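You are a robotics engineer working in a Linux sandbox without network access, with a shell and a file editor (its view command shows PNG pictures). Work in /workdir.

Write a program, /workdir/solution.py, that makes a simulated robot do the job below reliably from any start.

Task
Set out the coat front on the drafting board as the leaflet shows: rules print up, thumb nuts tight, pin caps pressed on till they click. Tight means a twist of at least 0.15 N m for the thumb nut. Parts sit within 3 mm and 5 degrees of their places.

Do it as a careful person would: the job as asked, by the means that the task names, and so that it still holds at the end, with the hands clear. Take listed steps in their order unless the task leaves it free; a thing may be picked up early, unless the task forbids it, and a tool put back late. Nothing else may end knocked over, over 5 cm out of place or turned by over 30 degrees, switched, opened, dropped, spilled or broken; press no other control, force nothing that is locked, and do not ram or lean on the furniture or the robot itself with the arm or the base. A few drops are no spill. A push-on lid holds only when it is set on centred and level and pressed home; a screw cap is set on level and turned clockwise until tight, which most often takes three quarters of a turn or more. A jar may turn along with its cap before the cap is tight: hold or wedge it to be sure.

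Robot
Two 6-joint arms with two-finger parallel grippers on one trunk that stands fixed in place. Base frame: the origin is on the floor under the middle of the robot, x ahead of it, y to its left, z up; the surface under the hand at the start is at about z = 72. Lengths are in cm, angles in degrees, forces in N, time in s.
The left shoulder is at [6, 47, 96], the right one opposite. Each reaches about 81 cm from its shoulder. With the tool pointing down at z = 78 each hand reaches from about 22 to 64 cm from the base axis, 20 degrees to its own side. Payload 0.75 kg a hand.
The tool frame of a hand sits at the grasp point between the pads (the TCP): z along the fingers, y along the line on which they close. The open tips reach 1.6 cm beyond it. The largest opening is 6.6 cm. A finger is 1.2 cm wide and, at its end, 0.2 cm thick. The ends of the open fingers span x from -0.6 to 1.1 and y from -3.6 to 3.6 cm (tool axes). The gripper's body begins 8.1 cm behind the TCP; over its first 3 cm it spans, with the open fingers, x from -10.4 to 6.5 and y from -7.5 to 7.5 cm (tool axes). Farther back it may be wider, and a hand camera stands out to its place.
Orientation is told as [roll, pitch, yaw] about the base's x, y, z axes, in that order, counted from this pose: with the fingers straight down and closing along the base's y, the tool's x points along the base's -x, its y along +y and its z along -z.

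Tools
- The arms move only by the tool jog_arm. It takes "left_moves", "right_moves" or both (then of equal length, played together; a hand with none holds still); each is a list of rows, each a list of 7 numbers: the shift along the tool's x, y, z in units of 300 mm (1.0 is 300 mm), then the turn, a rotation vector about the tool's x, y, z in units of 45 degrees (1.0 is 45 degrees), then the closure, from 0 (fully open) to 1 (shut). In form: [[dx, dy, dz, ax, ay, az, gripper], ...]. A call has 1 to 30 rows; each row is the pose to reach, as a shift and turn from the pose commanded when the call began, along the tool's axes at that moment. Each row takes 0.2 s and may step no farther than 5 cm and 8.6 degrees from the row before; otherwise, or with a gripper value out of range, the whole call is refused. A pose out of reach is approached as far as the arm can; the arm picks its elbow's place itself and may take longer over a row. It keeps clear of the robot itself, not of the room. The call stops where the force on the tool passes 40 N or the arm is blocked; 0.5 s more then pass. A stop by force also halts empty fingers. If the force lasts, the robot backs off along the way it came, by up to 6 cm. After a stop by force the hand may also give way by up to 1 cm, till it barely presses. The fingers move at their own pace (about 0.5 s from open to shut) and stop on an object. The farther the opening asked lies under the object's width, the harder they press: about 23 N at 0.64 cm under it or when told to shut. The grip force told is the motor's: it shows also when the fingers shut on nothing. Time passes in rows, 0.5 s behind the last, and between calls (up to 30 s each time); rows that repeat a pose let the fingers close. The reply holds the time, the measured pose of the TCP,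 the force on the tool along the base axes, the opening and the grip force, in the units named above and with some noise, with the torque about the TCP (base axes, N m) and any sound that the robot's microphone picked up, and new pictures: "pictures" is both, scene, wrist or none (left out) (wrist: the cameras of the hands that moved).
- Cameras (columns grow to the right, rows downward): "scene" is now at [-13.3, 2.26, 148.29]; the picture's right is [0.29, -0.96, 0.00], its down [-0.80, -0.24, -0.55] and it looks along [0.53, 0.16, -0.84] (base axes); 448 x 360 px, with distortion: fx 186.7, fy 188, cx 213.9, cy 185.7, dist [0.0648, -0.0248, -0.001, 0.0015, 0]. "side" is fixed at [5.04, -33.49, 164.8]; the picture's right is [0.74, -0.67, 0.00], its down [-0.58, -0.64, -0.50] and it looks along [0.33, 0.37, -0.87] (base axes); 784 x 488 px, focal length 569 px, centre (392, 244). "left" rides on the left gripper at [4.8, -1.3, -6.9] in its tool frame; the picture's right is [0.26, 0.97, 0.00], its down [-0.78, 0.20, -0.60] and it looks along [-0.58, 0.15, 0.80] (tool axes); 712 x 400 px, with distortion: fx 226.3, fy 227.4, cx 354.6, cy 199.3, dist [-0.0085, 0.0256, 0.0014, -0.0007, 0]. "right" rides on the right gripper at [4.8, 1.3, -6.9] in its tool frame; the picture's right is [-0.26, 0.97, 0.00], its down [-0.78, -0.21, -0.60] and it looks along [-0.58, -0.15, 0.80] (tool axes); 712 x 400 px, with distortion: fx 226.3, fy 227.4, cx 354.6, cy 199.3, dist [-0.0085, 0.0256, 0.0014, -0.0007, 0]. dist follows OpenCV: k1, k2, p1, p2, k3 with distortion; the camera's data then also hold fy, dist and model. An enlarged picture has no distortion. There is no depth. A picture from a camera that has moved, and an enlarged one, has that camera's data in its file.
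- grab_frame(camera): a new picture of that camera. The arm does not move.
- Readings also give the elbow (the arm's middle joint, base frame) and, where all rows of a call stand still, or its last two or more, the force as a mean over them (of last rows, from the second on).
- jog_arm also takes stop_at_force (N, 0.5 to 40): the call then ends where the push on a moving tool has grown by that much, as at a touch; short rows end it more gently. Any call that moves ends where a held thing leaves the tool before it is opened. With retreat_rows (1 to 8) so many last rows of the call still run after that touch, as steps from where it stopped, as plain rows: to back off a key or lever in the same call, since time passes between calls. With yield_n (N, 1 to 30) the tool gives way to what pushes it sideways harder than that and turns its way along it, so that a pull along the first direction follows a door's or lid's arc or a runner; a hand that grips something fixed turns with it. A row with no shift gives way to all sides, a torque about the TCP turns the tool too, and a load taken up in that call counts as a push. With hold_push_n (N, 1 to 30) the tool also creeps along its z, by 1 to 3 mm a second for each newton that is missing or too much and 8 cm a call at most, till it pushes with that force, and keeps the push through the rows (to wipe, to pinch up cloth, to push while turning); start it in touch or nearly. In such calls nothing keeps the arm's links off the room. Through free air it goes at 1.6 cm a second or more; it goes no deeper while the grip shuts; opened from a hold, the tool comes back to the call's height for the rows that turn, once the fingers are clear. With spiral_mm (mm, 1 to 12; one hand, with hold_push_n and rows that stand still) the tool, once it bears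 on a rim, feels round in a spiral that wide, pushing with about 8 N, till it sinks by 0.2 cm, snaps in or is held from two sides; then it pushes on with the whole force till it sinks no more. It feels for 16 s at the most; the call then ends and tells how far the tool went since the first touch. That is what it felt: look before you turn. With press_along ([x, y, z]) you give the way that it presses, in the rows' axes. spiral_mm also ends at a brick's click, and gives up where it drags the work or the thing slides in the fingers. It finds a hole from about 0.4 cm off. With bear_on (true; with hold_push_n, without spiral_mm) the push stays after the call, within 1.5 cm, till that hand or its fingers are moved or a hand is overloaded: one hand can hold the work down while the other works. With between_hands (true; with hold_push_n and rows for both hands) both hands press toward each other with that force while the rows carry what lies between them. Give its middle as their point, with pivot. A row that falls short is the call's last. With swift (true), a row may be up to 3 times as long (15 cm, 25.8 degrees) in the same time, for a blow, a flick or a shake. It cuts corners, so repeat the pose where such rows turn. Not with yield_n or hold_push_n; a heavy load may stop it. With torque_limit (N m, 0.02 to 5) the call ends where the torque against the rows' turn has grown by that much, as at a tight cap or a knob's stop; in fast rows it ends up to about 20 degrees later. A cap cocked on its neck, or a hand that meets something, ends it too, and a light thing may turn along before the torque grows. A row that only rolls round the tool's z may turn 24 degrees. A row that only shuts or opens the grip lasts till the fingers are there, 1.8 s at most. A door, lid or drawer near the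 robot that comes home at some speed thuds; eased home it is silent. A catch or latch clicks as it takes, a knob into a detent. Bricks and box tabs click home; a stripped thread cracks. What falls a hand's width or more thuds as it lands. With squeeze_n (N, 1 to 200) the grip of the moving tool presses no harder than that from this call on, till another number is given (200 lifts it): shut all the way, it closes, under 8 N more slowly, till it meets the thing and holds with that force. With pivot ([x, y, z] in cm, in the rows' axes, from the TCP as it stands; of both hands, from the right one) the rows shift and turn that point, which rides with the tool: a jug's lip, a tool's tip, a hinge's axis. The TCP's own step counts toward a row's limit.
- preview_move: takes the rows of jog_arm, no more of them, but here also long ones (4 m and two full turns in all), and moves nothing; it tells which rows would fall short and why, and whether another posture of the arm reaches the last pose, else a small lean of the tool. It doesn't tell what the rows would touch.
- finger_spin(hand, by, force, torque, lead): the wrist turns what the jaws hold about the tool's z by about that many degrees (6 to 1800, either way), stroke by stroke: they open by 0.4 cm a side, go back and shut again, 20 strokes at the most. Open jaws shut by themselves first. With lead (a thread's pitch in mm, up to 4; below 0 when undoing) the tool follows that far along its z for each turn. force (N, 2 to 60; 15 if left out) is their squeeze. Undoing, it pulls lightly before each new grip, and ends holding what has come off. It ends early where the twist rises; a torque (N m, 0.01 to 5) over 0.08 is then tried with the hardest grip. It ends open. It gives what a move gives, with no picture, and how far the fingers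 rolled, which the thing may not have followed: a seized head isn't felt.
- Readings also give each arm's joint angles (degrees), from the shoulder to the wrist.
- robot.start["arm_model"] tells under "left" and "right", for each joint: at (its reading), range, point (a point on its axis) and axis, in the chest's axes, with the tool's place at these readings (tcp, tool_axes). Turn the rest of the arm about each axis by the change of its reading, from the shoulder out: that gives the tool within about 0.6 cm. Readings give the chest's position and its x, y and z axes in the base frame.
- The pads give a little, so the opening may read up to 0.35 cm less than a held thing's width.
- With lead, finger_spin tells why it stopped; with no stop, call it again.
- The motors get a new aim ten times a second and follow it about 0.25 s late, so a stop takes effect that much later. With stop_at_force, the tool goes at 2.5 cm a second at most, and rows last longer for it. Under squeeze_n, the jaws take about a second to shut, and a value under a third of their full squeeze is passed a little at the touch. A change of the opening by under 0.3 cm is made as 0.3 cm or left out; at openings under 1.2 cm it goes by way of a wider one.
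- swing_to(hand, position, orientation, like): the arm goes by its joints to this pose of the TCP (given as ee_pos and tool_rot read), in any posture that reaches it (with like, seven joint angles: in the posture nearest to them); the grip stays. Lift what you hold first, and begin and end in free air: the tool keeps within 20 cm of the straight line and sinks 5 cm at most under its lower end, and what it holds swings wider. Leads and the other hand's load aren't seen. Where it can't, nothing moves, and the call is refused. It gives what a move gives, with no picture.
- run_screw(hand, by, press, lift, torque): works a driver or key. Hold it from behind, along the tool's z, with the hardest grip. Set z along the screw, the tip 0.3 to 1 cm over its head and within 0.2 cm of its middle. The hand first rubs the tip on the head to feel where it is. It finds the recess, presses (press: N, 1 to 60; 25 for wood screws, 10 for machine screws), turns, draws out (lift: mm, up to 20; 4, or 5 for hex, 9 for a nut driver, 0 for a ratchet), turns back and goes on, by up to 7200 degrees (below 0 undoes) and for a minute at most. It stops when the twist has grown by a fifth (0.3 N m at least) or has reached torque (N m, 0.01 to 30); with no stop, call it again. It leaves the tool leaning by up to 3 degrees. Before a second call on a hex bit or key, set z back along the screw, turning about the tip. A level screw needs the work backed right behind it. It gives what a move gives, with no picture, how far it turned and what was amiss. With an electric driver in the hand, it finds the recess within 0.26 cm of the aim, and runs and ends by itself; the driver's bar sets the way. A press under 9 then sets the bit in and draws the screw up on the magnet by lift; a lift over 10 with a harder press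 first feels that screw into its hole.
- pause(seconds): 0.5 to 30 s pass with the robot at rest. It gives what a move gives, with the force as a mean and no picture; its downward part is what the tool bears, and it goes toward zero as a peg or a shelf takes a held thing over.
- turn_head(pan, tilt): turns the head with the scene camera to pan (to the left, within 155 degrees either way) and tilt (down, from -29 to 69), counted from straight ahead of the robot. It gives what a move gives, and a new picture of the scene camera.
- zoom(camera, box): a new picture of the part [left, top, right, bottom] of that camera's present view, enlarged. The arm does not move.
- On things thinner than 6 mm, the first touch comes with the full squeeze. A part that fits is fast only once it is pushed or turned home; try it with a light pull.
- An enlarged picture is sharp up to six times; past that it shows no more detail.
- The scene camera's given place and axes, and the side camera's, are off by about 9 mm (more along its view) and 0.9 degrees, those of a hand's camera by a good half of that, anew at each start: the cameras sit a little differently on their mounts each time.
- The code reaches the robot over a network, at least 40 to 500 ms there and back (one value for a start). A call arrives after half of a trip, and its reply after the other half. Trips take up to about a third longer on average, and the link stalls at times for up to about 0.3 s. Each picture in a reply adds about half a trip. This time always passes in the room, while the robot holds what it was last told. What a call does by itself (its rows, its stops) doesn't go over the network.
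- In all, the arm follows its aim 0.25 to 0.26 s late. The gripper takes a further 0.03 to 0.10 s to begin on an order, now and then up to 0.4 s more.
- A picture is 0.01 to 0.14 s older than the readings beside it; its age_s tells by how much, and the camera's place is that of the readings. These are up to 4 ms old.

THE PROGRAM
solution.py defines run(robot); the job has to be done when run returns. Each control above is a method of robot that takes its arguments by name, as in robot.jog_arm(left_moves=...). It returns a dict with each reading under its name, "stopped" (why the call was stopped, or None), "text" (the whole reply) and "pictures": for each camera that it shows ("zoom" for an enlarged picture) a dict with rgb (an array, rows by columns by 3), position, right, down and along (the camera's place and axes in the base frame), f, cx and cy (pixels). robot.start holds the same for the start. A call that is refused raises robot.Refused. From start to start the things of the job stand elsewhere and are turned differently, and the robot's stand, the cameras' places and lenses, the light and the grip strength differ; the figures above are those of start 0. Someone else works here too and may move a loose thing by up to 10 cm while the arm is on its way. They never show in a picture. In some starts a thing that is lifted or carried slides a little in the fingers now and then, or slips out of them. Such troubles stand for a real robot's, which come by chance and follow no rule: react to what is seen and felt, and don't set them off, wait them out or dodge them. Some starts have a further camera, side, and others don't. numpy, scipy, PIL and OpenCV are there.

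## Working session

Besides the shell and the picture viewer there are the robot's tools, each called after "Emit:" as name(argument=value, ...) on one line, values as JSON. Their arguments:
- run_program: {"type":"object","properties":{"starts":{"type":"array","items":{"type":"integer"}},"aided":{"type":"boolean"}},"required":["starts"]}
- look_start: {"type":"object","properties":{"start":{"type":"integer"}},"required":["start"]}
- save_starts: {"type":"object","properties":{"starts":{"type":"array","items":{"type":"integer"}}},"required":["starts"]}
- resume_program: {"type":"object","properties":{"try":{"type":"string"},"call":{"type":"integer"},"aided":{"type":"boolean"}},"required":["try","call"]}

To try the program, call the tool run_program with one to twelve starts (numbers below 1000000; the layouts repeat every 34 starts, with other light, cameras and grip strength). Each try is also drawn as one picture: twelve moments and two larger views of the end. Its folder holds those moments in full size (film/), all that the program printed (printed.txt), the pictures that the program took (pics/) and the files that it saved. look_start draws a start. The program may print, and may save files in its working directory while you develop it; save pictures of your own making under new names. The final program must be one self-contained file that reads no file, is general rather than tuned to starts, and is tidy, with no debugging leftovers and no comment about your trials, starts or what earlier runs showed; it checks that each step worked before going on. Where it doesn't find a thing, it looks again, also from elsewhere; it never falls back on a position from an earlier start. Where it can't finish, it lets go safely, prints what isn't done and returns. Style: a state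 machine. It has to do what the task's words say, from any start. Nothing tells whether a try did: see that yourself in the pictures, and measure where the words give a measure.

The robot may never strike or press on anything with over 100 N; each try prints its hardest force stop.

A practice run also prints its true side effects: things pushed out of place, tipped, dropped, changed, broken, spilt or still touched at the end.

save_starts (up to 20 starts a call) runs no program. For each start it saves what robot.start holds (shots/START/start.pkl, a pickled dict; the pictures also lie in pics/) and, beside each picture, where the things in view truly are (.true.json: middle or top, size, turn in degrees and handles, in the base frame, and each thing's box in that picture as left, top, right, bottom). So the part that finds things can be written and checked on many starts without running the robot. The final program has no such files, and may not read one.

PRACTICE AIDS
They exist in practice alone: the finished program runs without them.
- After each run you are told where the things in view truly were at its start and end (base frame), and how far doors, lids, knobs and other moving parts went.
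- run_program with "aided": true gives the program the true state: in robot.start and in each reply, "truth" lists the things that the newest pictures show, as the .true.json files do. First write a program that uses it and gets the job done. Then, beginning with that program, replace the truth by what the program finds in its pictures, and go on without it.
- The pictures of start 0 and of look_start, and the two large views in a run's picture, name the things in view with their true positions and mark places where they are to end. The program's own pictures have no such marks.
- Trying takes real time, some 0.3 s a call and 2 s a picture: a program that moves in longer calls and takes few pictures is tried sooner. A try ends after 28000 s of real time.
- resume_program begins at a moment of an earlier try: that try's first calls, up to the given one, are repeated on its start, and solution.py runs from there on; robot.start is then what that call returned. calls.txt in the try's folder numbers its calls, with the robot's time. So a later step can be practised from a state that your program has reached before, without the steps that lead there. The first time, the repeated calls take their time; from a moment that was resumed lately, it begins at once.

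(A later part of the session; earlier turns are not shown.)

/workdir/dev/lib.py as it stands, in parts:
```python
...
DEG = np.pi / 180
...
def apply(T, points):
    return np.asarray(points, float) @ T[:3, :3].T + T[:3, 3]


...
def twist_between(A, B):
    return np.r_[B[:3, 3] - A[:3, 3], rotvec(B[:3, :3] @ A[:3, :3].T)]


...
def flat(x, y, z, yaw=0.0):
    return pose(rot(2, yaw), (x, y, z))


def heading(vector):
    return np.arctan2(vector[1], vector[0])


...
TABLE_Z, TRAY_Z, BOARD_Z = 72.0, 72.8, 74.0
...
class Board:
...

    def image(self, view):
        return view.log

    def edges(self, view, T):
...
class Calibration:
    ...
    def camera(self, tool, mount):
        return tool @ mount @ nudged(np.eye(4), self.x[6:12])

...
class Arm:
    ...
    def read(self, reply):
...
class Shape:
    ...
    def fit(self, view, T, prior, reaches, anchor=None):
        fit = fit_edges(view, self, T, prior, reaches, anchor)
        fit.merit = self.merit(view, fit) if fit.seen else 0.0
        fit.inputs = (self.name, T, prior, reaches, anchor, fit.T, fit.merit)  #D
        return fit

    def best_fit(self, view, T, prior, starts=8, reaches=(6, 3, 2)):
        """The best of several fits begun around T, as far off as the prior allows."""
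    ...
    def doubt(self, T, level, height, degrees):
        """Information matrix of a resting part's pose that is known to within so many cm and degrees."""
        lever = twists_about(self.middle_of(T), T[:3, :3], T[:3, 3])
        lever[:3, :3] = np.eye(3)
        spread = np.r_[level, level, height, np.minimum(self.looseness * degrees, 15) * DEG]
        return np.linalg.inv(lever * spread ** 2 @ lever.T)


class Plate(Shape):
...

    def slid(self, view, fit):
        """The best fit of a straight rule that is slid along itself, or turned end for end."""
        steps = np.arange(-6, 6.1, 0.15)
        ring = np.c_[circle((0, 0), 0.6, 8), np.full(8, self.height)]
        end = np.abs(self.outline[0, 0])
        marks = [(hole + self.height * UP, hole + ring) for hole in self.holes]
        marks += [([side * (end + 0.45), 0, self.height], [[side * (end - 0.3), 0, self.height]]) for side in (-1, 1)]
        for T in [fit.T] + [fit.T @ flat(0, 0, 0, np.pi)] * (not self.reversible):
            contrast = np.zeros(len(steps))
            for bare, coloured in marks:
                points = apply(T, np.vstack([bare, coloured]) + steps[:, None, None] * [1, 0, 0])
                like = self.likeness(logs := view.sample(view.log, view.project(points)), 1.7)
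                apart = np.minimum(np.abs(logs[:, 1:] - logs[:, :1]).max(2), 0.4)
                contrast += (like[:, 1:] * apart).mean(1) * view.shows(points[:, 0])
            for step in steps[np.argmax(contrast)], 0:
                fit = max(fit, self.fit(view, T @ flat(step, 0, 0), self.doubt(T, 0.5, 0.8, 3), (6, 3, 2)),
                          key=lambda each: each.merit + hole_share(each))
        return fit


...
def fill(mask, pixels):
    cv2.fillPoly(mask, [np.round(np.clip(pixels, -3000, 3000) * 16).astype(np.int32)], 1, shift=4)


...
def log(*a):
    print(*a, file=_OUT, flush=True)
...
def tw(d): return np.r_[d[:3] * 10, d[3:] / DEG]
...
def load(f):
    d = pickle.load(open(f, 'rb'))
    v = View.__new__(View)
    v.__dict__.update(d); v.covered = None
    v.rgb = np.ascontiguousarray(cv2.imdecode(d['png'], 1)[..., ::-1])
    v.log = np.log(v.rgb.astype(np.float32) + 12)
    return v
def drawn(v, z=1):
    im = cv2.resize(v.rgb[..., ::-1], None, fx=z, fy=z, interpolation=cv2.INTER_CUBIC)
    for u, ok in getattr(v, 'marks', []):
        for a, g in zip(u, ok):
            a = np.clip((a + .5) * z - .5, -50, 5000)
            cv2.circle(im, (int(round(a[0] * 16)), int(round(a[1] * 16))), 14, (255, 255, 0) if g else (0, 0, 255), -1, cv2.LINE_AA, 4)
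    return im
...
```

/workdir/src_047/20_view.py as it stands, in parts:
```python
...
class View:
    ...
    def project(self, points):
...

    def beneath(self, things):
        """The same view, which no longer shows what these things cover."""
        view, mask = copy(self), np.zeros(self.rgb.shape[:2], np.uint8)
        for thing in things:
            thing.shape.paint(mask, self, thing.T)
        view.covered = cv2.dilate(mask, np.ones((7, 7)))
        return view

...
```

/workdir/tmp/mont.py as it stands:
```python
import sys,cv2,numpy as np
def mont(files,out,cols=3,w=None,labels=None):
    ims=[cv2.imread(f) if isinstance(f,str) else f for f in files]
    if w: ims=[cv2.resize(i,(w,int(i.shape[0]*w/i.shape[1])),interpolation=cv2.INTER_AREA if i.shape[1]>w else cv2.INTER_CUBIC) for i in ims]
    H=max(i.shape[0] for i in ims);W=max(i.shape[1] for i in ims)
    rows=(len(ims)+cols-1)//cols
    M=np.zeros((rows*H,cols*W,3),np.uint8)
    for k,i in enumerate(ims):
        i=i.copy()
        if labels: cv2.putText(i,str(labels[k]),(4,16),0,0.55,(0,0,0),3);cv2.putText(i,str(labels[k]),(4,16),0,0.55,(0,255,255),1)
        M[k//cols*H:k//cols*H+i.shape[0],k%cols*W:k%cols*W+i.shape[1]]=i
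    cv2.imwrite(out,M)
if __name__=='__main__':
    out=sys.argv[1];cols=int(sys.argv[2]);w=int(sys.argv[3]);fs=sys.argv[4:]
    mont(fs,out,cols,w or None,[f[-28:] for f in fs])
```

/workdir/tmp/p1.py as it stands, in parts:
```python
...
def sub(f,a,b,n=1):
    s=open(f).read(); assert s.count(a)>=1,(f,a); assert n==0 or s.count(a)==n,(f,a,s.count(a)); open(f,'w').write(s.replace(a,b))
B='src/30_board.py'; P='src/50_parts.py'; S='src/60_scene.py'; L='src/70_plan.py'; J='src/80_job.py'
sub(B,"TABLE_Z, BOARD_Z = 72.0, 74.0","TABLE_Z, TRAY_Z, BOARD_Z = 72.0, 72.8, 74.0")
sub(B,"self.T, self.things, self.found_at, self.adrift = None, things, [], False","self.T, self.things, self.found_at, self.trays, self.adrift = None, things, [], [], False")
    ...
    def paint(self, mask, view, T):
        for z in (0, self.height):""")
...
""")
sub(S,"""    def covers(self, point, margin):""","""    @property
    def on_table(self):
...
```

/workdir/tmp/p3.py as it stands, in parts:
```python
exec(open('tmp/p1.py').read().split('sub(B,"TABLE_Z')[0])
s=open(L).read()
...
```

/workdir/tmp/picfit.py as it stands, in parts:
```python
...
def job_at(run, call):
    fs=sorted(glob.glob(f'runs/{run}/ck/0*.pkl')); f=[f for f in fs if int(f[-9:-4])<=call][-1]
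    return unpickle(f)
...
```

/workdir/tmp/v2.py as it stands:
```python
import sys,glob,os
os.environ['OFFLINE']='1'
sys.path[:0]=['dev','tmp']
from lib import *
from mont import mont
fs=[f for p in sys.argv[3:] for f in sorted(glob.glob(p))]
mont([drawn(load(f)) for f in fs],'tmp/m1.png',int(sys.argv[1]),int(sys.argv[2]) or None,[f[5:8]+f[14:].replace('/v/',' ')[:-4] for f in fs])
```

```bash
cd /workdir; for r in 52 64 6; do echo "=== $r"; grep -vE "^ +(z|r) |scan|search|examine|board [0-9]|CHOOSE|refit|checkpoint|cal |^ \[|^\[|bears|zoomed" runs/048_start$r/out.txt | cut -c1-150 | tail -n +4 | head -150; done
```

```text
=== 52
== INSPECT call 77 t 202.6
== LOCATE call 77 t 202.6
  scale chest rule [ 8.04 61.32] [222 234]
  scale chest rule [ 3.43 50.13] [285 285]
37 chest rule locate 0.92 1.00 [ 51.1  -15.08  73.53] [-0.8  -0.14  2.58 -0.   -1.19 -0.31]
plan right transfer [ 10.52 -10.     0.  ] tilts [0, 0] hold [-1.71  0.    1.55] sweep 0 [3.51 0.1  0.16 3.25]
FAKE gap True
== PICK call 79 t 212.6
  down [ 0.22 -0.13  0.11 -0.08  0.12 -0.35] [-2.9 -0.5  2.5]
  shut [-0.2  -0.21 -0.98  0.03  0.02 -0.43] [9.5 6.7 3.4] 1.89 27.2
== CARRY call 88 t 227.5
== SET_DOWN call 89 t 229.5
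== LOCATE call 103 t 245.4
  scale chest rule [10.14 61.67] [217 229]
  scale chest rule [ 4.67 57.13] [285 285]
42 chest rule locate 0.91 1.00 [41.12 -5.72 71.94] [ 0.44 -0.42  0.58  0.04  0.37  0.22]
== MAKE_ROOM call 105 t 247.6
way out 200 [2.02 2.02 2.02 2.03 2.1 ] [-7.  0.  0.]
  slide right tilt 10 [ 0.03 -0.12  0.54  0.01 -0.04  0.52] [ 9.5 10.6  6.6]
  slide [ 0.5   0.89  0.85  0.23 -0.15  0.24] [ -9.9 -11.8   6.2]
  slid [-65.01  -0.82   0.84   0.56  -0.35  -0.22] [ 9.4 10.3 -0.1]
!! SETBACK in MAKE_ROOM chest rule -> LOCATE
== LOCATE call 113 t 264.4
  scale chest rule [13.61 67.44] [230 238]
  scale chest rule [ 6.05 58.77] [285 285]
44 chest rule locate 0.98 1.00 [36.   -5.63 71.82] [18.81  0.94 -1.15 -0.03 -1.4  -0.07]
== MAKE_ROOM call 116 t 266.8
way out 200 [1.23 1.24 1.26 1.27 1.29] [-1.75  0.    0.  ]
  slide right tilt 0 [-0.09  0.44  1.88 -0.05  0.01  0.2 ] [-4.7 -3.   8.3]
  slide [ 0.1   0.64  1.88 -0.03  0.01 -0.01] [-5.1 -4.9 11.1]
  slid [-10.41   1.57   1.85   1.    -0.54  -0.7 ] [9.1 8.4 0.5]
!! SETBACK in MAKE_ROOM chest rule -> LOCATE
== LOCATE call 123 t 283.0
  scale chest rule [12.36 64.75] [228 236]
  scale chest rule [ 7.16 62.33] [285 285]
46 chest rule locate 0.98 1.00 [35.2  -5.5  71.87] [ 9.58  1.27  0.44 -0.   -0.37  1.05]
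plan right transfer [ 4.51 -0.01  0.  ] tilts [20, 20] hold [-7.37  0.    1.76] sweep 0 [22.02 17.44  1.31  3.27]
== PICK call 126 t 287.8
  down [ 0.34 -0.21  1.9   0.03 -0.62  0.53] [ 3.4  9.3 -5.9]
  shut [ 0.74 -2.16  0.17 -0.45 -0.8   0.56] [2.9 6.1 0.2] 1.94 26.8
== CARRY call 142 t 311.4
== SET_DOWN call 143 t 316.2
!! SETBACK in SET_DOWN chest rule -> PLAN
plan left final [ 2.1 -0.   0.5] tilts [0, 0] hold [1.71 0.   1.55] sweep 0 [0.27 0.18 0.1  0.  ]
== PICK call 150 t 322.8
  down [-0.24 -0.11  0.52  0.17 -0.08  0.01] [-9.1 11.2  3.9]
  shut [-0.47 -1.   -0.14  0.01  0.04  0.12] [-6.1  7.5  4.3] 1.89 27.1
== CARRY call 161 t 342.1
  INSERT chest rule 0 True shift 0 off 0.07 height 0.18 of 0.85 [ 0.18 -0.18]
FAKE done chest rule
== LOCATE call 179 t 362.0
  scale pocket rule [ 5.05 30.03] [219 228]
  scale pocket rule [ 1.93 16.15] [285 285]
54 pocket rule locate 0.97 1.00 [ 51.11 -20.01  73.49] [-2.33  1.26  4.62  0.01  0.77 -0.52]
FAKE flip
plan right final [ 4.59  1.17 13.16] tilts [35, 55] hold [0.85 0.   1.4 ] sweep 0 [7.88 2.76 5.12 0.  ]
== PICK call 184 t 372.8
  down [-1.32  0.36 -0.39 -0.44  0.11  0.29] [ 4.3  3.2 -5.5]
  shut [-0.85 -0.19  0.16 -0.3   0.02  0.61] [8.3 5.6 0. ] 1.89 26.7
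plan left [7.51 1.24 0.  ] tilts [45, 45] hold [-2.93 -0.    1.72] [10.23  3.48  3.46  3.29]
  shut [ 0.08  1.39 -2.08  0.22  0.28  0.39] [-5.7  2.4  1.3] 1.89 27.0
!! SETBACK in TURN_OVER pocket rule -> CARRY
== CARRY call 214 t 431.7
== SET_DOWN call 216 t 439.4
!! SETBACK in SET_DOWN pocket rule -> INSPECT
== INSPECT call 224 t 447.0
== LOCATE call 224 t 447.0
  scale pocket rule [0.82 1.14] [206 212]
  scale pocket rule [1.21 0.8 ] [285 285]
  scale pocket rule [1.8  0.44] [206 212]
60 pocket rule locate 0.87 0.97 [42.15  5.   74.11] [ 0.48 -0.82  1.1  -0.75  2.69 -1.26]
plan right final [ 4.59  1.17 13.16] tilts [37, 50] hold [ 0.24 -0.    1.76] sweep 0 [6.75 2.46 4.29 0.  ]
== PICK call 228 t 454.6
  down [ 0.54  0.72  2.76  0.05 -0.69  0.27] [ 5.5  9.4 -4.6]
  shut [-0.7   0.88 -0.13  0.17 -0.46  0.5 ] [ 6.4 12.8 -0.6] 1.89 27.2
plan left [7.51 1.24 0.  ] tilts [45, 45] hold [-2.93  0.    1.72] [10.24  3.49  3.46  3.29]
  shut [ 0.24 -0.43 -0.13  0.   -0.01  0.02] [-7.2  6.3  1.8] 1.89 26.8
!! SETBACK in TURN_OVER pocket rule -> CARRY
== CARRY call 259 t 517.6
== SET_DOWN call 261 t 525.2
!! SETBACK in SET_DOWN pocket rule -> INSPECT
== INSPECT call 275 t 537.7
== LOCATE call 275 t 537.7
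  scale pocket rule [ 3.85 20.57] [233 221]
  scale pocket rule [ 1.58 14.23] [285 285]
66 pocket rule locate 0.82 1.00 [42.15  5.11 74.12] [ 0.48  0.36  1.18 -0.99  3.53 -0.57]
plan left final [-12.5  -0.    0.5] tilts [1, 5] hold [1.57 0.   1.57] sweep 0 [0.37 0.22 0.14 0.  ]
== PICK call 279 t 546.4
  down [ 0.11  0.18  1.89  0.1  -0.14  0.11] [ 7.3 -7.7 -3.8]
  shut [-0.59 -0.02 -0.    0.1  -0.13  0.  ] [ 11.4 -11.5   0.3] 1.89 26.9
== CARRY call 290 t 560.6
  INSERT pocket rule 0 True shift 0 off 0.14 height 0.24 of 0.85 [ 0.24 -0.01]
FAKE done pocket rule
== FINISH call 309 t 582.5
== REPORT call 311 t 587.1
=== 64
== INSPECT call 77 t 219.7
== LOCATE call 77 t 219.7
  scale top rule [ 7.91 34.99] [248 238]
  scale top rule [ 3.16 17.78] [285 285]
29 top rule locate 0.98 1.00 [45.99 45.61 73.52] [-0.01 -0.3  -0.47 -0.    0.01  0.04]
plan left final [13.5 -0.   0.5] tilts [0, 0] hold [-2.72  0.    1.55] sweep 0 [0.34 0.21 0.14 0.  ]
FAKE gap True
== PICK call 82 t 231.3
  down [ 0.6  -0.32  0.28 -0.01 -0.08 -0.19] [-8.7 -0.6  3.5]
  shut [ 2.31 -0.14  0.    0.04 -0.28 -0.09] [-1.1  1.6  4.1] 1.89 25.7
== CARRY call 91 t 243.7
== SET_DOWN call 92 t 245.1
== LOCATE call 104 t 259.3
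  scale top rule [ 7.63 32.29] [241 232]
  scale top rule [ 2.52 19.3 ] [285 285]
34 top rule locate 0.98 1.00 [45.93 39.6  71.96] [ 0.04 -0.03 -0.29  0.   -0.12  0.02]
== MAKE_ROOM call 106 t 261.0
way out 200 [1.26 1.35 1.41 1.43 1.43] [1.5  1.25 0.  ]
  slide left tilt 0 [ 0.15 -0.46  0.28  0.02 -0.09 -0.17] [ 4.  -1.4  8.1]
  slide [ 1.73 -0.79  0.66 -0.08 -0.3  -0.07] [-10.6   0.5  10.7]
  slid [15.5   8.86  0.77 -0.29 -0.4  -0.31] [-10.6  -1.1  10. ]
!! SETBACK in MAKE_ROOM top rule -> LOCATE
== LOCATE call 112 t 275.1
  scale top rule [ 8.05 27.9 ] [226 234]
  scale top rule [2.08 8.82] [285 285]
36 top rule locate 0.98 1.00 [47.1  40.24 71.97] [-3.25 -6.07  0.07 -0.    0.04 -0.06]
== MAKE_ROOM call 115 t 280.1
way out 200 [1.24 1.25 1.25 1.29 1.39] [6.5 0.5 0. ]
  slide left tilt 0 [ 0.55 -0.01  0.43  0.03 -0.04  0.02] [-7.8  0.9  6.4]
  slide [ 1.02  0.05  0.21 -0.07 -0.14  0.21] [ 1.5 -1.3 11.8]
  slid [66.03  3.1   0.46 -0.02 -0.12  0.15] [-12.6  -0.1   5.7]
!! SETBACK in MAKE_ROOM top rule -> LOCATE
== LOCATE call 121 t 295.9
  scale top rule [ 7.14 27.3 ] [238 229]
  scale top rule [ 2.73 16.19] [285 285]
38 top rule locate 0.98 1.00 [52.5  40.47 71.95] [-11.07  -2.72  -0.23  -0.01   0.13   0.05]
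plan left final [13.5 -0.   0.5] tilts [10, 10] hold [7.18 0.   1.68] sweep 0 [5.04 2.42 2.63 0.  ]
== PICK call 124 t 300.9
  down [-0.25  0.55  0.93 -0.08  0.    0.3 ] [-2.1  0.8  4.4]
  shut [-0.45  0.87  0.01 -0.08  0.09  0.5 ] [-6.2  1.5  5.2] 1.92 25.7
== CARRY call 137 t 320.2
  INSERT top rule 0 True shift 0 off 0.11 height 0.22 of 0.85 [ 0.22  0.02 -0.2 ]
FAKE done top rule
== LOCATE call 160 t 344.0
  scale long rule [ 0.3 21.4] [242 251]
  scale long rule [ 0.75 17.35] [610 610]
44 long rule locate 0.97 1.00 [43.99 55.91 73.52] [-0.85  0.52 -0.32 -0.    0.01  0.01]
FAKE flip
plan left final [29.07 -5.1  19.43] tilts [35, 55] hold [-0.62  0.    1.4 ] sweep 0 [7.39 2.05 5.34 0.  ]
== PICK call 163 t 349.8
  down [ 0.16  0.41  0.63 -0.09 -0.14 -0.02] [-10.8  -2.4   3.3]
  shut [ 0.16  0.71 -0.09  0.07 -0.13  0.17] [-7.5 -2.1  4.6] 1.89 26.0
!! MISHAP <run_path>.Slip: the fingers have shut on nothing
!! SETBACK in PICK long rule -> RECOVER
== RECOVER call 172 t 365.8
== INSPECT call 175 t 369.1
== LOCATE call 177 t 374.5
  scale long rule [ 0.4  21.29] [230 239]
  scale long rule [ 0.41 16.52] [610 430]
48 long rule locate 0.99 0.83 [43.48 55.73 73.55] [-0.33  0.01 -0.18  0.   -0.   -0.06]
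plan left final [0.5 6.5 0. ] tilts [5, 5] hold [-3.15  0.    1.57] sweep 0 [1.21 0.6  0.61 0.  ]
== PICK call 179 t 376.1
  down [ 1.    0.82  0.44 -0.09 -0.15  0.05] [-6.5 -2.2  3.1]
  shut [ 1.09  0.82 -0.   -0.09 -0.16  0.15] [-3.9 -1.5  2.9] 1.89 25.5
== CARRY call 187 t 387.0
  INSERT long rule 0 True shift 0 off 0.15 height 0.44 of 1.35 [-0.07  0.04  0.22  0.44]
FAKE done long rule
== FINISH call 211 t 412.2
== REPORT call 213 t 417.1
=== 6
== INSPECT call 89 t 260.8
== LOCATE call 89 t 260.8
  scale top rule [ 8.12 28.8 ] [228 219]
  scale top rule [ 5.81 28.23] [285 285]
40 top rule locate 0.98 1.00 [45.75 40.13 73.54] [-0.26 -0.05 -0.39 -0.   -0.08  0.04]
FAKE flip
plan left final [16.76  3.83 13.16] tilts [35, 55] hold [-2.89  0.    1.4 ] sweep 0 [6.75 1.8  4.95 0.  ]
== PICK call 94 t 281.7
  down [-1.09  1.03 -1.75 -0.1   0.46  0.03] [ 8.9  0.  -4.1]
  shut [-1.99  0.74 -0.5   0.23  0.56 -0.1 ] [ 3.4  0.8 -0.4] 1.88 33.1
plan right [11.99  2.49  0.  ] tilts [45, 45] hold [ 4.97 -0.    1.72] [11.31  4.29  3.69  3.32]
  shut [ 0.31 -0.59 -0.38  0.08 -0.09  0.01] [-5.9 -9.8  0.9] 1.88 32.6
!! SETBACK in TURN_OVER top rule -> CARRY
== CARRY call 119 t 348.4
== SET_DOWN call 121 t 360.2
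!! SETBACK in SET_DOWN top rule -> INSPECT
== INSPECT call 133 t 375.1
== LOCATE call 133 t 375.1
  scale top rule [0.68 0.27] [229 223]
  scale top rule [0.81 0.43] [285 285]
  scale top rule [0.61 0.34] [229 223]
46 top rule locate 0.98 1.00 [40.87  4.73 73.99] [-0.13 -0.97 -0.14 -0.3  -0.07  0.4 ]
plan right final [ 8.77  3.46 13.16] tilts [40, 50] hold [ 0.78 -0.    1.76] sweep 0 [7.81 3.75 4.06 0.  ]
== PICK call 137 t 381.8
!! board doubted 225 134 [ 0.38  0.73  0.43  0.17  0.08 -0.05]
  down [-0.06  0.57  0.79  0.07 -0.02  0.03] [-9.9 -8.9  5.4]
  shut [-0.15  0.89 -0.    0.1  -0.16  0.3 ] [ -9.2 -10.3   5.3] 1.9 32.5
plan left [ 7.51 -2.51  0.  ] tilts [45, 45] hold [ 4.97 -0.    1.72] [10.4   3.52  3.54  3.34]
!! SETBACK in TURN_OVER top rule -> CARRY
== CARRY call 155 t 436.9
== SET_DOWN call 157 t 445.5
!! SETBACK in SET_DOWN top rule -> INSPECT
== INSPECT call 165 t 456.3
== LOCATE call 165 t 456.3
  scale top rule [0.42 0.74] [231 226]
  scale top rule [0.76 0.46] [285 285]
  scale top rule [0.37 0.39] [232 227]
51 top rule locate 0.98 1.00 [40.91  4.74 73.99] [ 0.2   0.13  0.17 -0.21 -0.05 -0.24]
plan left final [16.76  3.83 13.16] tilts [35, 55] hold [-2.68 -0.    1.78] sweep 0 [8.   3.33 4.67 0.  ]
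== PICK call 169 t 462.8
  down [-0.51 -1.26  0.95 -0.1   0.16 -0.2 ] [ 7.4 -7.4 -2.8]
  shut [-0.59  0.03  0.13  0.12  0.05 -0.39] [ 4.9 -5.8 -0.3] 1.88 33.4
plan right [9.01 2.49 0.  ] tilts [46, 45] hold [-7.01  0.    1.72] [13.14  4.51  4.78  3.84]
  shut [ 0.45  0.27  1.95  0.38 -0.22 -0.  ] [ 3.4  2.4 -0.5] 1.9 32.8
!! SETBACK in TURN_OVER top rule -> CARRY
== CARRY call 202 t 548.0
== SET_DOWN call 204 t 556.9
!! SETBACK in SET_DOWN top rule -> INSPECT
== INSPECT call 215 t 571.8
== LOCATE call 215 t 571.8
  scale top rule [ 6.85 25.59] [237 224]
  scale top rule [ 2.08 16.98] [285 285]
57 top rule locate 0.98 1.00 [40.92  7.72 73.91] [-0.93 -0.78 -0.93  0.09 -0.23 -0.33]
plan left final [13.5  0.   0.5] tilts [5, 5] hold [2.59 0.   1.57] sweep 0 [0.86 0.41 0.45 0.  ]
== PICK call 221 t 587.5
  down [ 0.14 -0.34  1.17 -0.36 -0.44 -0.04] [  9.8 -10.3  -1.8]
  shut [-1.04  1.09 -0.01 -0.25 -0.01  0.28] [ 3.5 -2.3  0.3] 1.89 32.9
== CARRY call 235 t 609.8
  INSERT top rule 0 True shift 0 off 0.08 height -0.13 of 0.85 [-0.13 -0.15 -0.18]
FAKE done top rule
== LOCATE call 251 t 632.0
  scale lapel rule [14.17 55.18] [227 218]
  scale lapel rule [ 1.88 63.21] [497 497]
63 lapel rule locate 0.99 1.00 [45.6  45.28 73.49] [-1.5   0.37 -1.09  0.01 -0.52 -0.08]
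plan left final [ 3.2  -3.45  1.  ] tilts [0, 0] hold [-4.18  0.    1.55] sweep 0 [0.88 0.46 0.42 0.  ]
FAKE gap True
== PICK call 254 t 638.1
  down [ 0.99 -0.06  0.08  0.18 -0.11 -0.19] [-6.7  0.2  4. ]
  shut [ 1.38 -0.75 -0.11 -0.01 -0.11 -0.39] [-8.1 -0.6  3.1] 1.88 32.7
== CARRY call 262 t 652.6
== SET_DOWN call 263 t 655.1
== LOCATE call 277 t 679.2
  scale lapel rule [11.11 33.41] [238 228]
  scale lapel rule [ 3.81 17.82] [497 497]
69 lapel rule locate 0.78 1.00 [40.32 35.11 72.31] [ 1.1   0.79  4.51 -0.15  1.94 -1.88]
plan left final [ 3.2  -3.45  1.  ] tilts [3, 5] hold [-8.82  0.    1.62] sweep 0 [3.64 1.42 2.23 0.  ]
== PICK call 279 t 684.0
!! SETBACK in PICK lapel rule -> PLAN
== MAKE_ROOM call 280 t 689.4
way out 0 [] 0
way out 0 [] 0
!! SETBACK in MAKE_ROOM lapel rule -> LOCATE
== LOCATE call 280 t 689.4
  scale lapel rule [11.41 52.69] [224 233]
  scale lapel rule [ 3.32 29.25] [497 497]
72 lapel rule locate 0.89 1.00 [39.67 35.09 71.78] [-12.04   0.86  -1.76  -0.03  -1.49  -0.  ]
== MAKE_ROOM call 283 t 698.8
way out 0 [] 0
way out 0 [] 0
!! SETBACK in MAKE_ROOM lapel rule -> LOCATE
== LOCATE call 283 t 698.8
  scale lapel rule [12.47 53.19] [222 231]
  scale lapel rule [ 2.44 30.4 ] [497 497]
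74 lapel rule locate 0.81 1.00 [39.68 35.08 71.85] [ 0.12 -0.1   0.67 -0.   -0.16 -0.03]
== MAKE_ROOM call 285 t 704.4
way out 200 [1.16 1.16 1.17 1.2  1.2 ] [-3.75  0.    0.  ]
  slide left tilt 5 [ 1.01 -0.23  1.51  0.13 -0.28 -0.05] [-7.2  2.6 10.6]
  slide [ 1.51 -0.34  1.31  0.13 -0.38 -0.16] [-10.3   2.3  15.4]
  slid [-31.69  -1.02   1.96  -0.25  -1.35  -0.07] [ 6.7 -1.5  2.7]
!! SETBACK in MAKE_ROOM lapel rule -> LOCATE
== LOCATE call 292 t 726.4
  scale lapel rule [15.41 43.85] [241 232]
  scale lapel rule [ 3.64 18.91] [497 497]
76 lapel rule locate 0.61 1.00 [36.93 34.91 71.26] [ 9.96 -1.7  -5.9  -0.12 -2.41 -1.19]
== MAKE_ROOM call 295 t 730.0
way out 49 [inf inf inf inf inf] [4.  0.5 0. ]
way out 49 [inf inf inf inf inf] [4.  0.5 0. ]
!! SETBACK in MAKE_ROOM lapel rule -> LOCATE
== FINISH call 295 t 730.0
== REPORT call 297 t 740.8
```

```bash
cd /workdir; ./lg 048_start6 "refit|TURN" 40 | head -32; python3 tmp/v2.py 3 600 runs/048_start6/v/004[23]* runs/048_start6/v/004[89]* runs/048_start6/v/005[34]* runs/048_start6/v/006[79]* runs/048_start6/v/007[0246]*
```

```text
41 top rule refit 0.98 1.00 [-0.02  0.23  0.21  0.    0.07 -0.01]
== checkpoint call 101 t 299.8 TURN_OVER 0 top rule
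42 top rule refit 0.69 0.95 [ 0.75 -1.26  2.63 -0.76 -0.27 -0.01]
43 top rule refit 0.48 1.00 [ 0.06  0.42 -1.92  0.34 -0.12  0.01]
!! SETBACK in TURN_OVER top rule -> CARRY
44 top rule refit 0.90 0.61 [-0.89  0.57 -0.85  0.56  0.47  0.03]
47 top rule refit 0.98 0.82 [ 0.17 -0.06 -0.14  0.03  0.01  0.09]
== checkpoint call 145 t 402.6 TURN_OVER 0 top rule
48 top rule refit 0.20 0.90 [-0.6   2.71  9.64 -1.06  0.55  0.  ]
!! SETBACK in TURN_OVER top rule -> CARRY
49 top rule refit 0.96 0.63 [-0.87 -0.62  0.11  0.21  0.07 -0.05]
52 top rule refit 0.98 0.89 [ 0.04 -0.14 -0.27 -0.16 -0.04 -0.02]
== checkpoint call 182 t 497.3 TURN_OVER 0 top rule
53 top rule refit 0.78 1.00 [1.6  0.22 0.78 0.87 0.08 0.  ]
54 top rule refit 0.75 1.00 [ 0.13  0.06 -0.39 -0.06  0.02 -0.01]
!! SETBACK in TURN_OVER top rule -> CARRY
55 top rule refit 0.77 0.52 [ 2.55  1.15 -0.25 -0.21 -0.98  0.59]
58 top rule refit 0.98 1.00 [-0.05  0.52  0.46 -0.04  0.17 -0.11]
59 top rule refit 0.95 0.87 [ 0.33 -0.16  0.16 -0.17  0.08  0.36]
60 top rule refit 0.96 0.89 [ 0.31 -0.32  0.01 -0.15 -0.08 -0.08]
61 top rule refit 0.88 0.88 [ 0.02  0.35 -0.02 -0.11  0.08 -0.09]
64 lapel rule refit 0.98 0.78 [ 3.95  0.34 -1.61  0.   -0.08 -0.04]
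65 lapel rule refit 0.94 0.70 [-0.23 -0.17  1.82  0.04  0.57  0.13]
70 lapel rule refit 0.69 1.00 [ 5.6  -1.1  -3.53  0.02 -3.89  1.69]
```

View /workdir/tmp/m1.png

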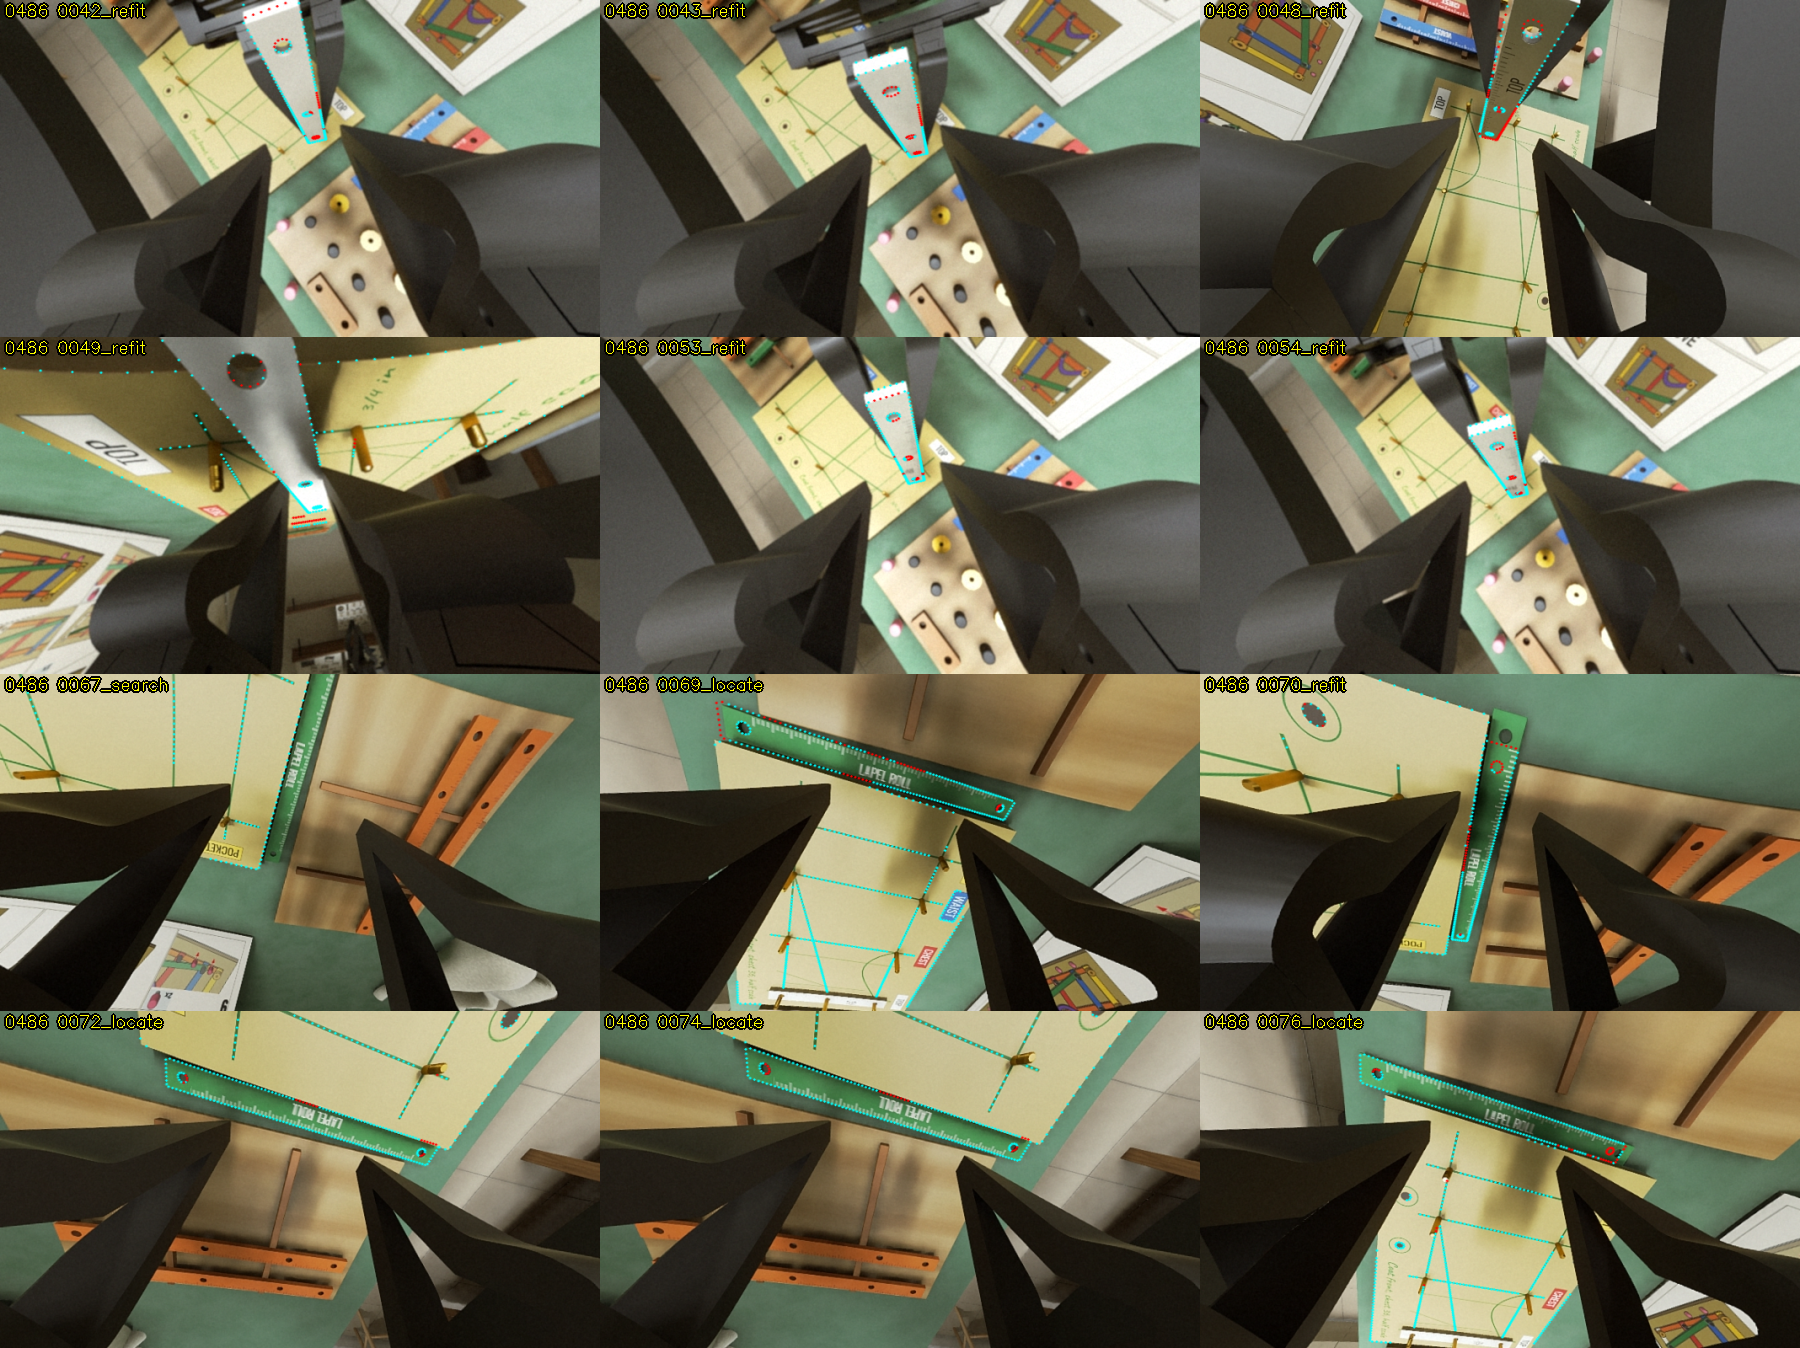

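```bash
cd /workdir; cat > tmp/p4.py <<'E'
exec(open('tmp/p1.py').read().split('sub(B,"TABLE_Z')[0])
V='src/20_view.py'
sub(V,'''    def beneath(self, things):
        """The same view, which no longer shows what these things cover."""
        view, mask = copy(self), np.zeros(self.rgb.shape[:2], np.uint8)
        for thing in things:
            thing.shape.paint(mask, self, thing.T)
''','''    def beneath(self, things):
        """The same view, which no longer shows what these things cover."""
        view, mask = copy(self), np.zeros(self.rgb.shape[:2], np.uint8)
        for thing in things:
            thing.paint(mask, self)
''')
sub(S,'''    def covers(self, point, margin):''','''    def paint(self, mask, view):
        self.shape.paint(mask, view, self.T)

    def covers(self, point, margin):''')
sub(B,'''    def image(self, view):
        return view.log
''','''    def paint(self, mask, view):
        fill(mask, view.project(apply(self.T, self.samples[self.kinds == self.RIM, :3])))

    def image(self, view):
        return view.log
''')
sub(P,'''    def slid(self, view, fit):''','''    def laid_flat(self, view, fit):
        """For a rule that reaches down to the table: the fit that has it lie flat there, unless that is much worse."""
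        eye = view.camera[:3, 3]
        T = flat(*eye + (fit.T[:3, 3] - eye) * (TABLE_Z - eye[2]) / (fit.T[2, 3] - eye[2]), heading(fit.T[:2, 0]))
        prior = np.diag(np.array([0.5, 0.5, 0.03, 0.1 * DEG, 0.1 * DEG, 2 * DEG]) ** -2)
        level = self.best_fit(view, T, prior, 8, (10, 5, 3, 2))
        log('  flat %.2f -> %.2f' % (fit.merit, level.merit), tw(twist_between(fit.T, level.T)))  #D
        return level if level.merit > fit.merit - 0.1 else fit

    def slid(self, view, fit):''')
E
python3 tmp/p4.py; python3 build.py; cat > tmp/fl3.py <<'E'
import sys,time; sys.path[:0]=['tmp']
from picfit import *
from mont import mont
ims=[];names=[]
for run,call,ns in (('048_start6',279,(69,72,74,76)),('048_start52',105,(42,44,46)),('048_start64',106,(34,36,38)),('042_start52',999,(67,)),('047_start64',160,(46,))):
    job=job_at(run,call); shape=job.thing.shape
    for n in ns:
        v=load(glob.glob(f'runs/{run}/v/{n:04d}*')[0]); T=v.inputs[0][5]
        w=v.beneath([job.board]); f0=shape.fit(w,T,shape.doubt(T,.5,.7,3),(3,2))
        f=shape.laid_flat(w,f0); print(run,n,'%.2f'%v.inputs[0][6],f.T[:3,3],heading(f.T[:2,0])/DEG,f.in_sight)
        v.marks=[f.marks]; ims.append(drawn(v)); names.append(f'{run} {n}')
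mont(ims[:6],'tmp/m1.png',2,None,names)
E
python3 tmp/fl3.py
```

```text
2528 lines
  flat 0.78 -> 0.47 [-9.22 -1.7  -2.99 -0.19 -8.12 -0.42]
048_start6 69 0.78 [40.3  35.12 72.3 ] -3.201057799681467 1.0
  flat 0.98 -> 0.97 [-0.88 -0.11  0.91  0.09 -0.82 -0.13]
048_start6 72 0.89 [39.3  35.06 71.97] -2.0654395860982837 0.5344827586206896
  flat 0.98 -> 0.96 [-1.6  -0.05  0.67  0.08 -1.13 -0.18]
048_start6 74 0.81 [39.29 35.06 71.96] -2.0588017992903587 0.5344827586206896
  flat 0.57 -> 0.91 [ 3.94  0.37  6.59  0.15  0.37 -0.03]
048_start6 76 0.61 [37.25 34.95 71.94] -2.7418145396681566 0.735632183908046
  flat 0.91 -> 0.89 [-0.17 -0.11  0.33 -0.05 -0.38 -0.12]
048_start52 42 0.91 [41.1  -5.73 71.97] -0.9170863319908459 1.0
  flat 0.98 -> 0.96 [ 0.68 -0.17  1.4   0.03  1.73  0.26]
048_start52 44 0.98 [36.05 -5.64 71.95] -0.659287865587606 1.0
  flat 0.98 -> 0.94 [ 0.24 -0.09  0.83  0.    0.55  0.09]
048_start52 46 0.98 [35.22 -5.51 71.95] 0.2399596291373454 1.0
  flat 0.98 -> 0.98 [ 0.04  0.03  0.22 -0.    0.13 -0.02]
048_start64 34 0.98 [45.93 39.6  71.98] 3.480243111173767 1.0
  flat 0.98 -> 0.98 [-0.   -0.02  0.17  0.   -0.03 -0.  ]
048_start64 36 0.98 [47.1  40.24 71.99] 3.431850648532021 1.0
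  flat 0.98 -> 0.98 [-0.02  0.04  0.29  0.01 -0.12  0.02]
048_start64 38 0.98 [52.49 40.48 71.97] 3.500449826585049 1.0
  flat 0.98 -> 0.98 [ 0.48 -0.27  0.92  0.03  0.86  0.28]
042_start52 67 0.98 [45.58 -5.94 71.94] 2.7390663872928847 1.0
  flat 0.98 -> 0.98 [-0.    0.02  0.18  0.   -0.01  0.  ]
047_start64 46 0.98 [45.12 39.99 71.98] 7.285980718036752 0.9590163934426229
```

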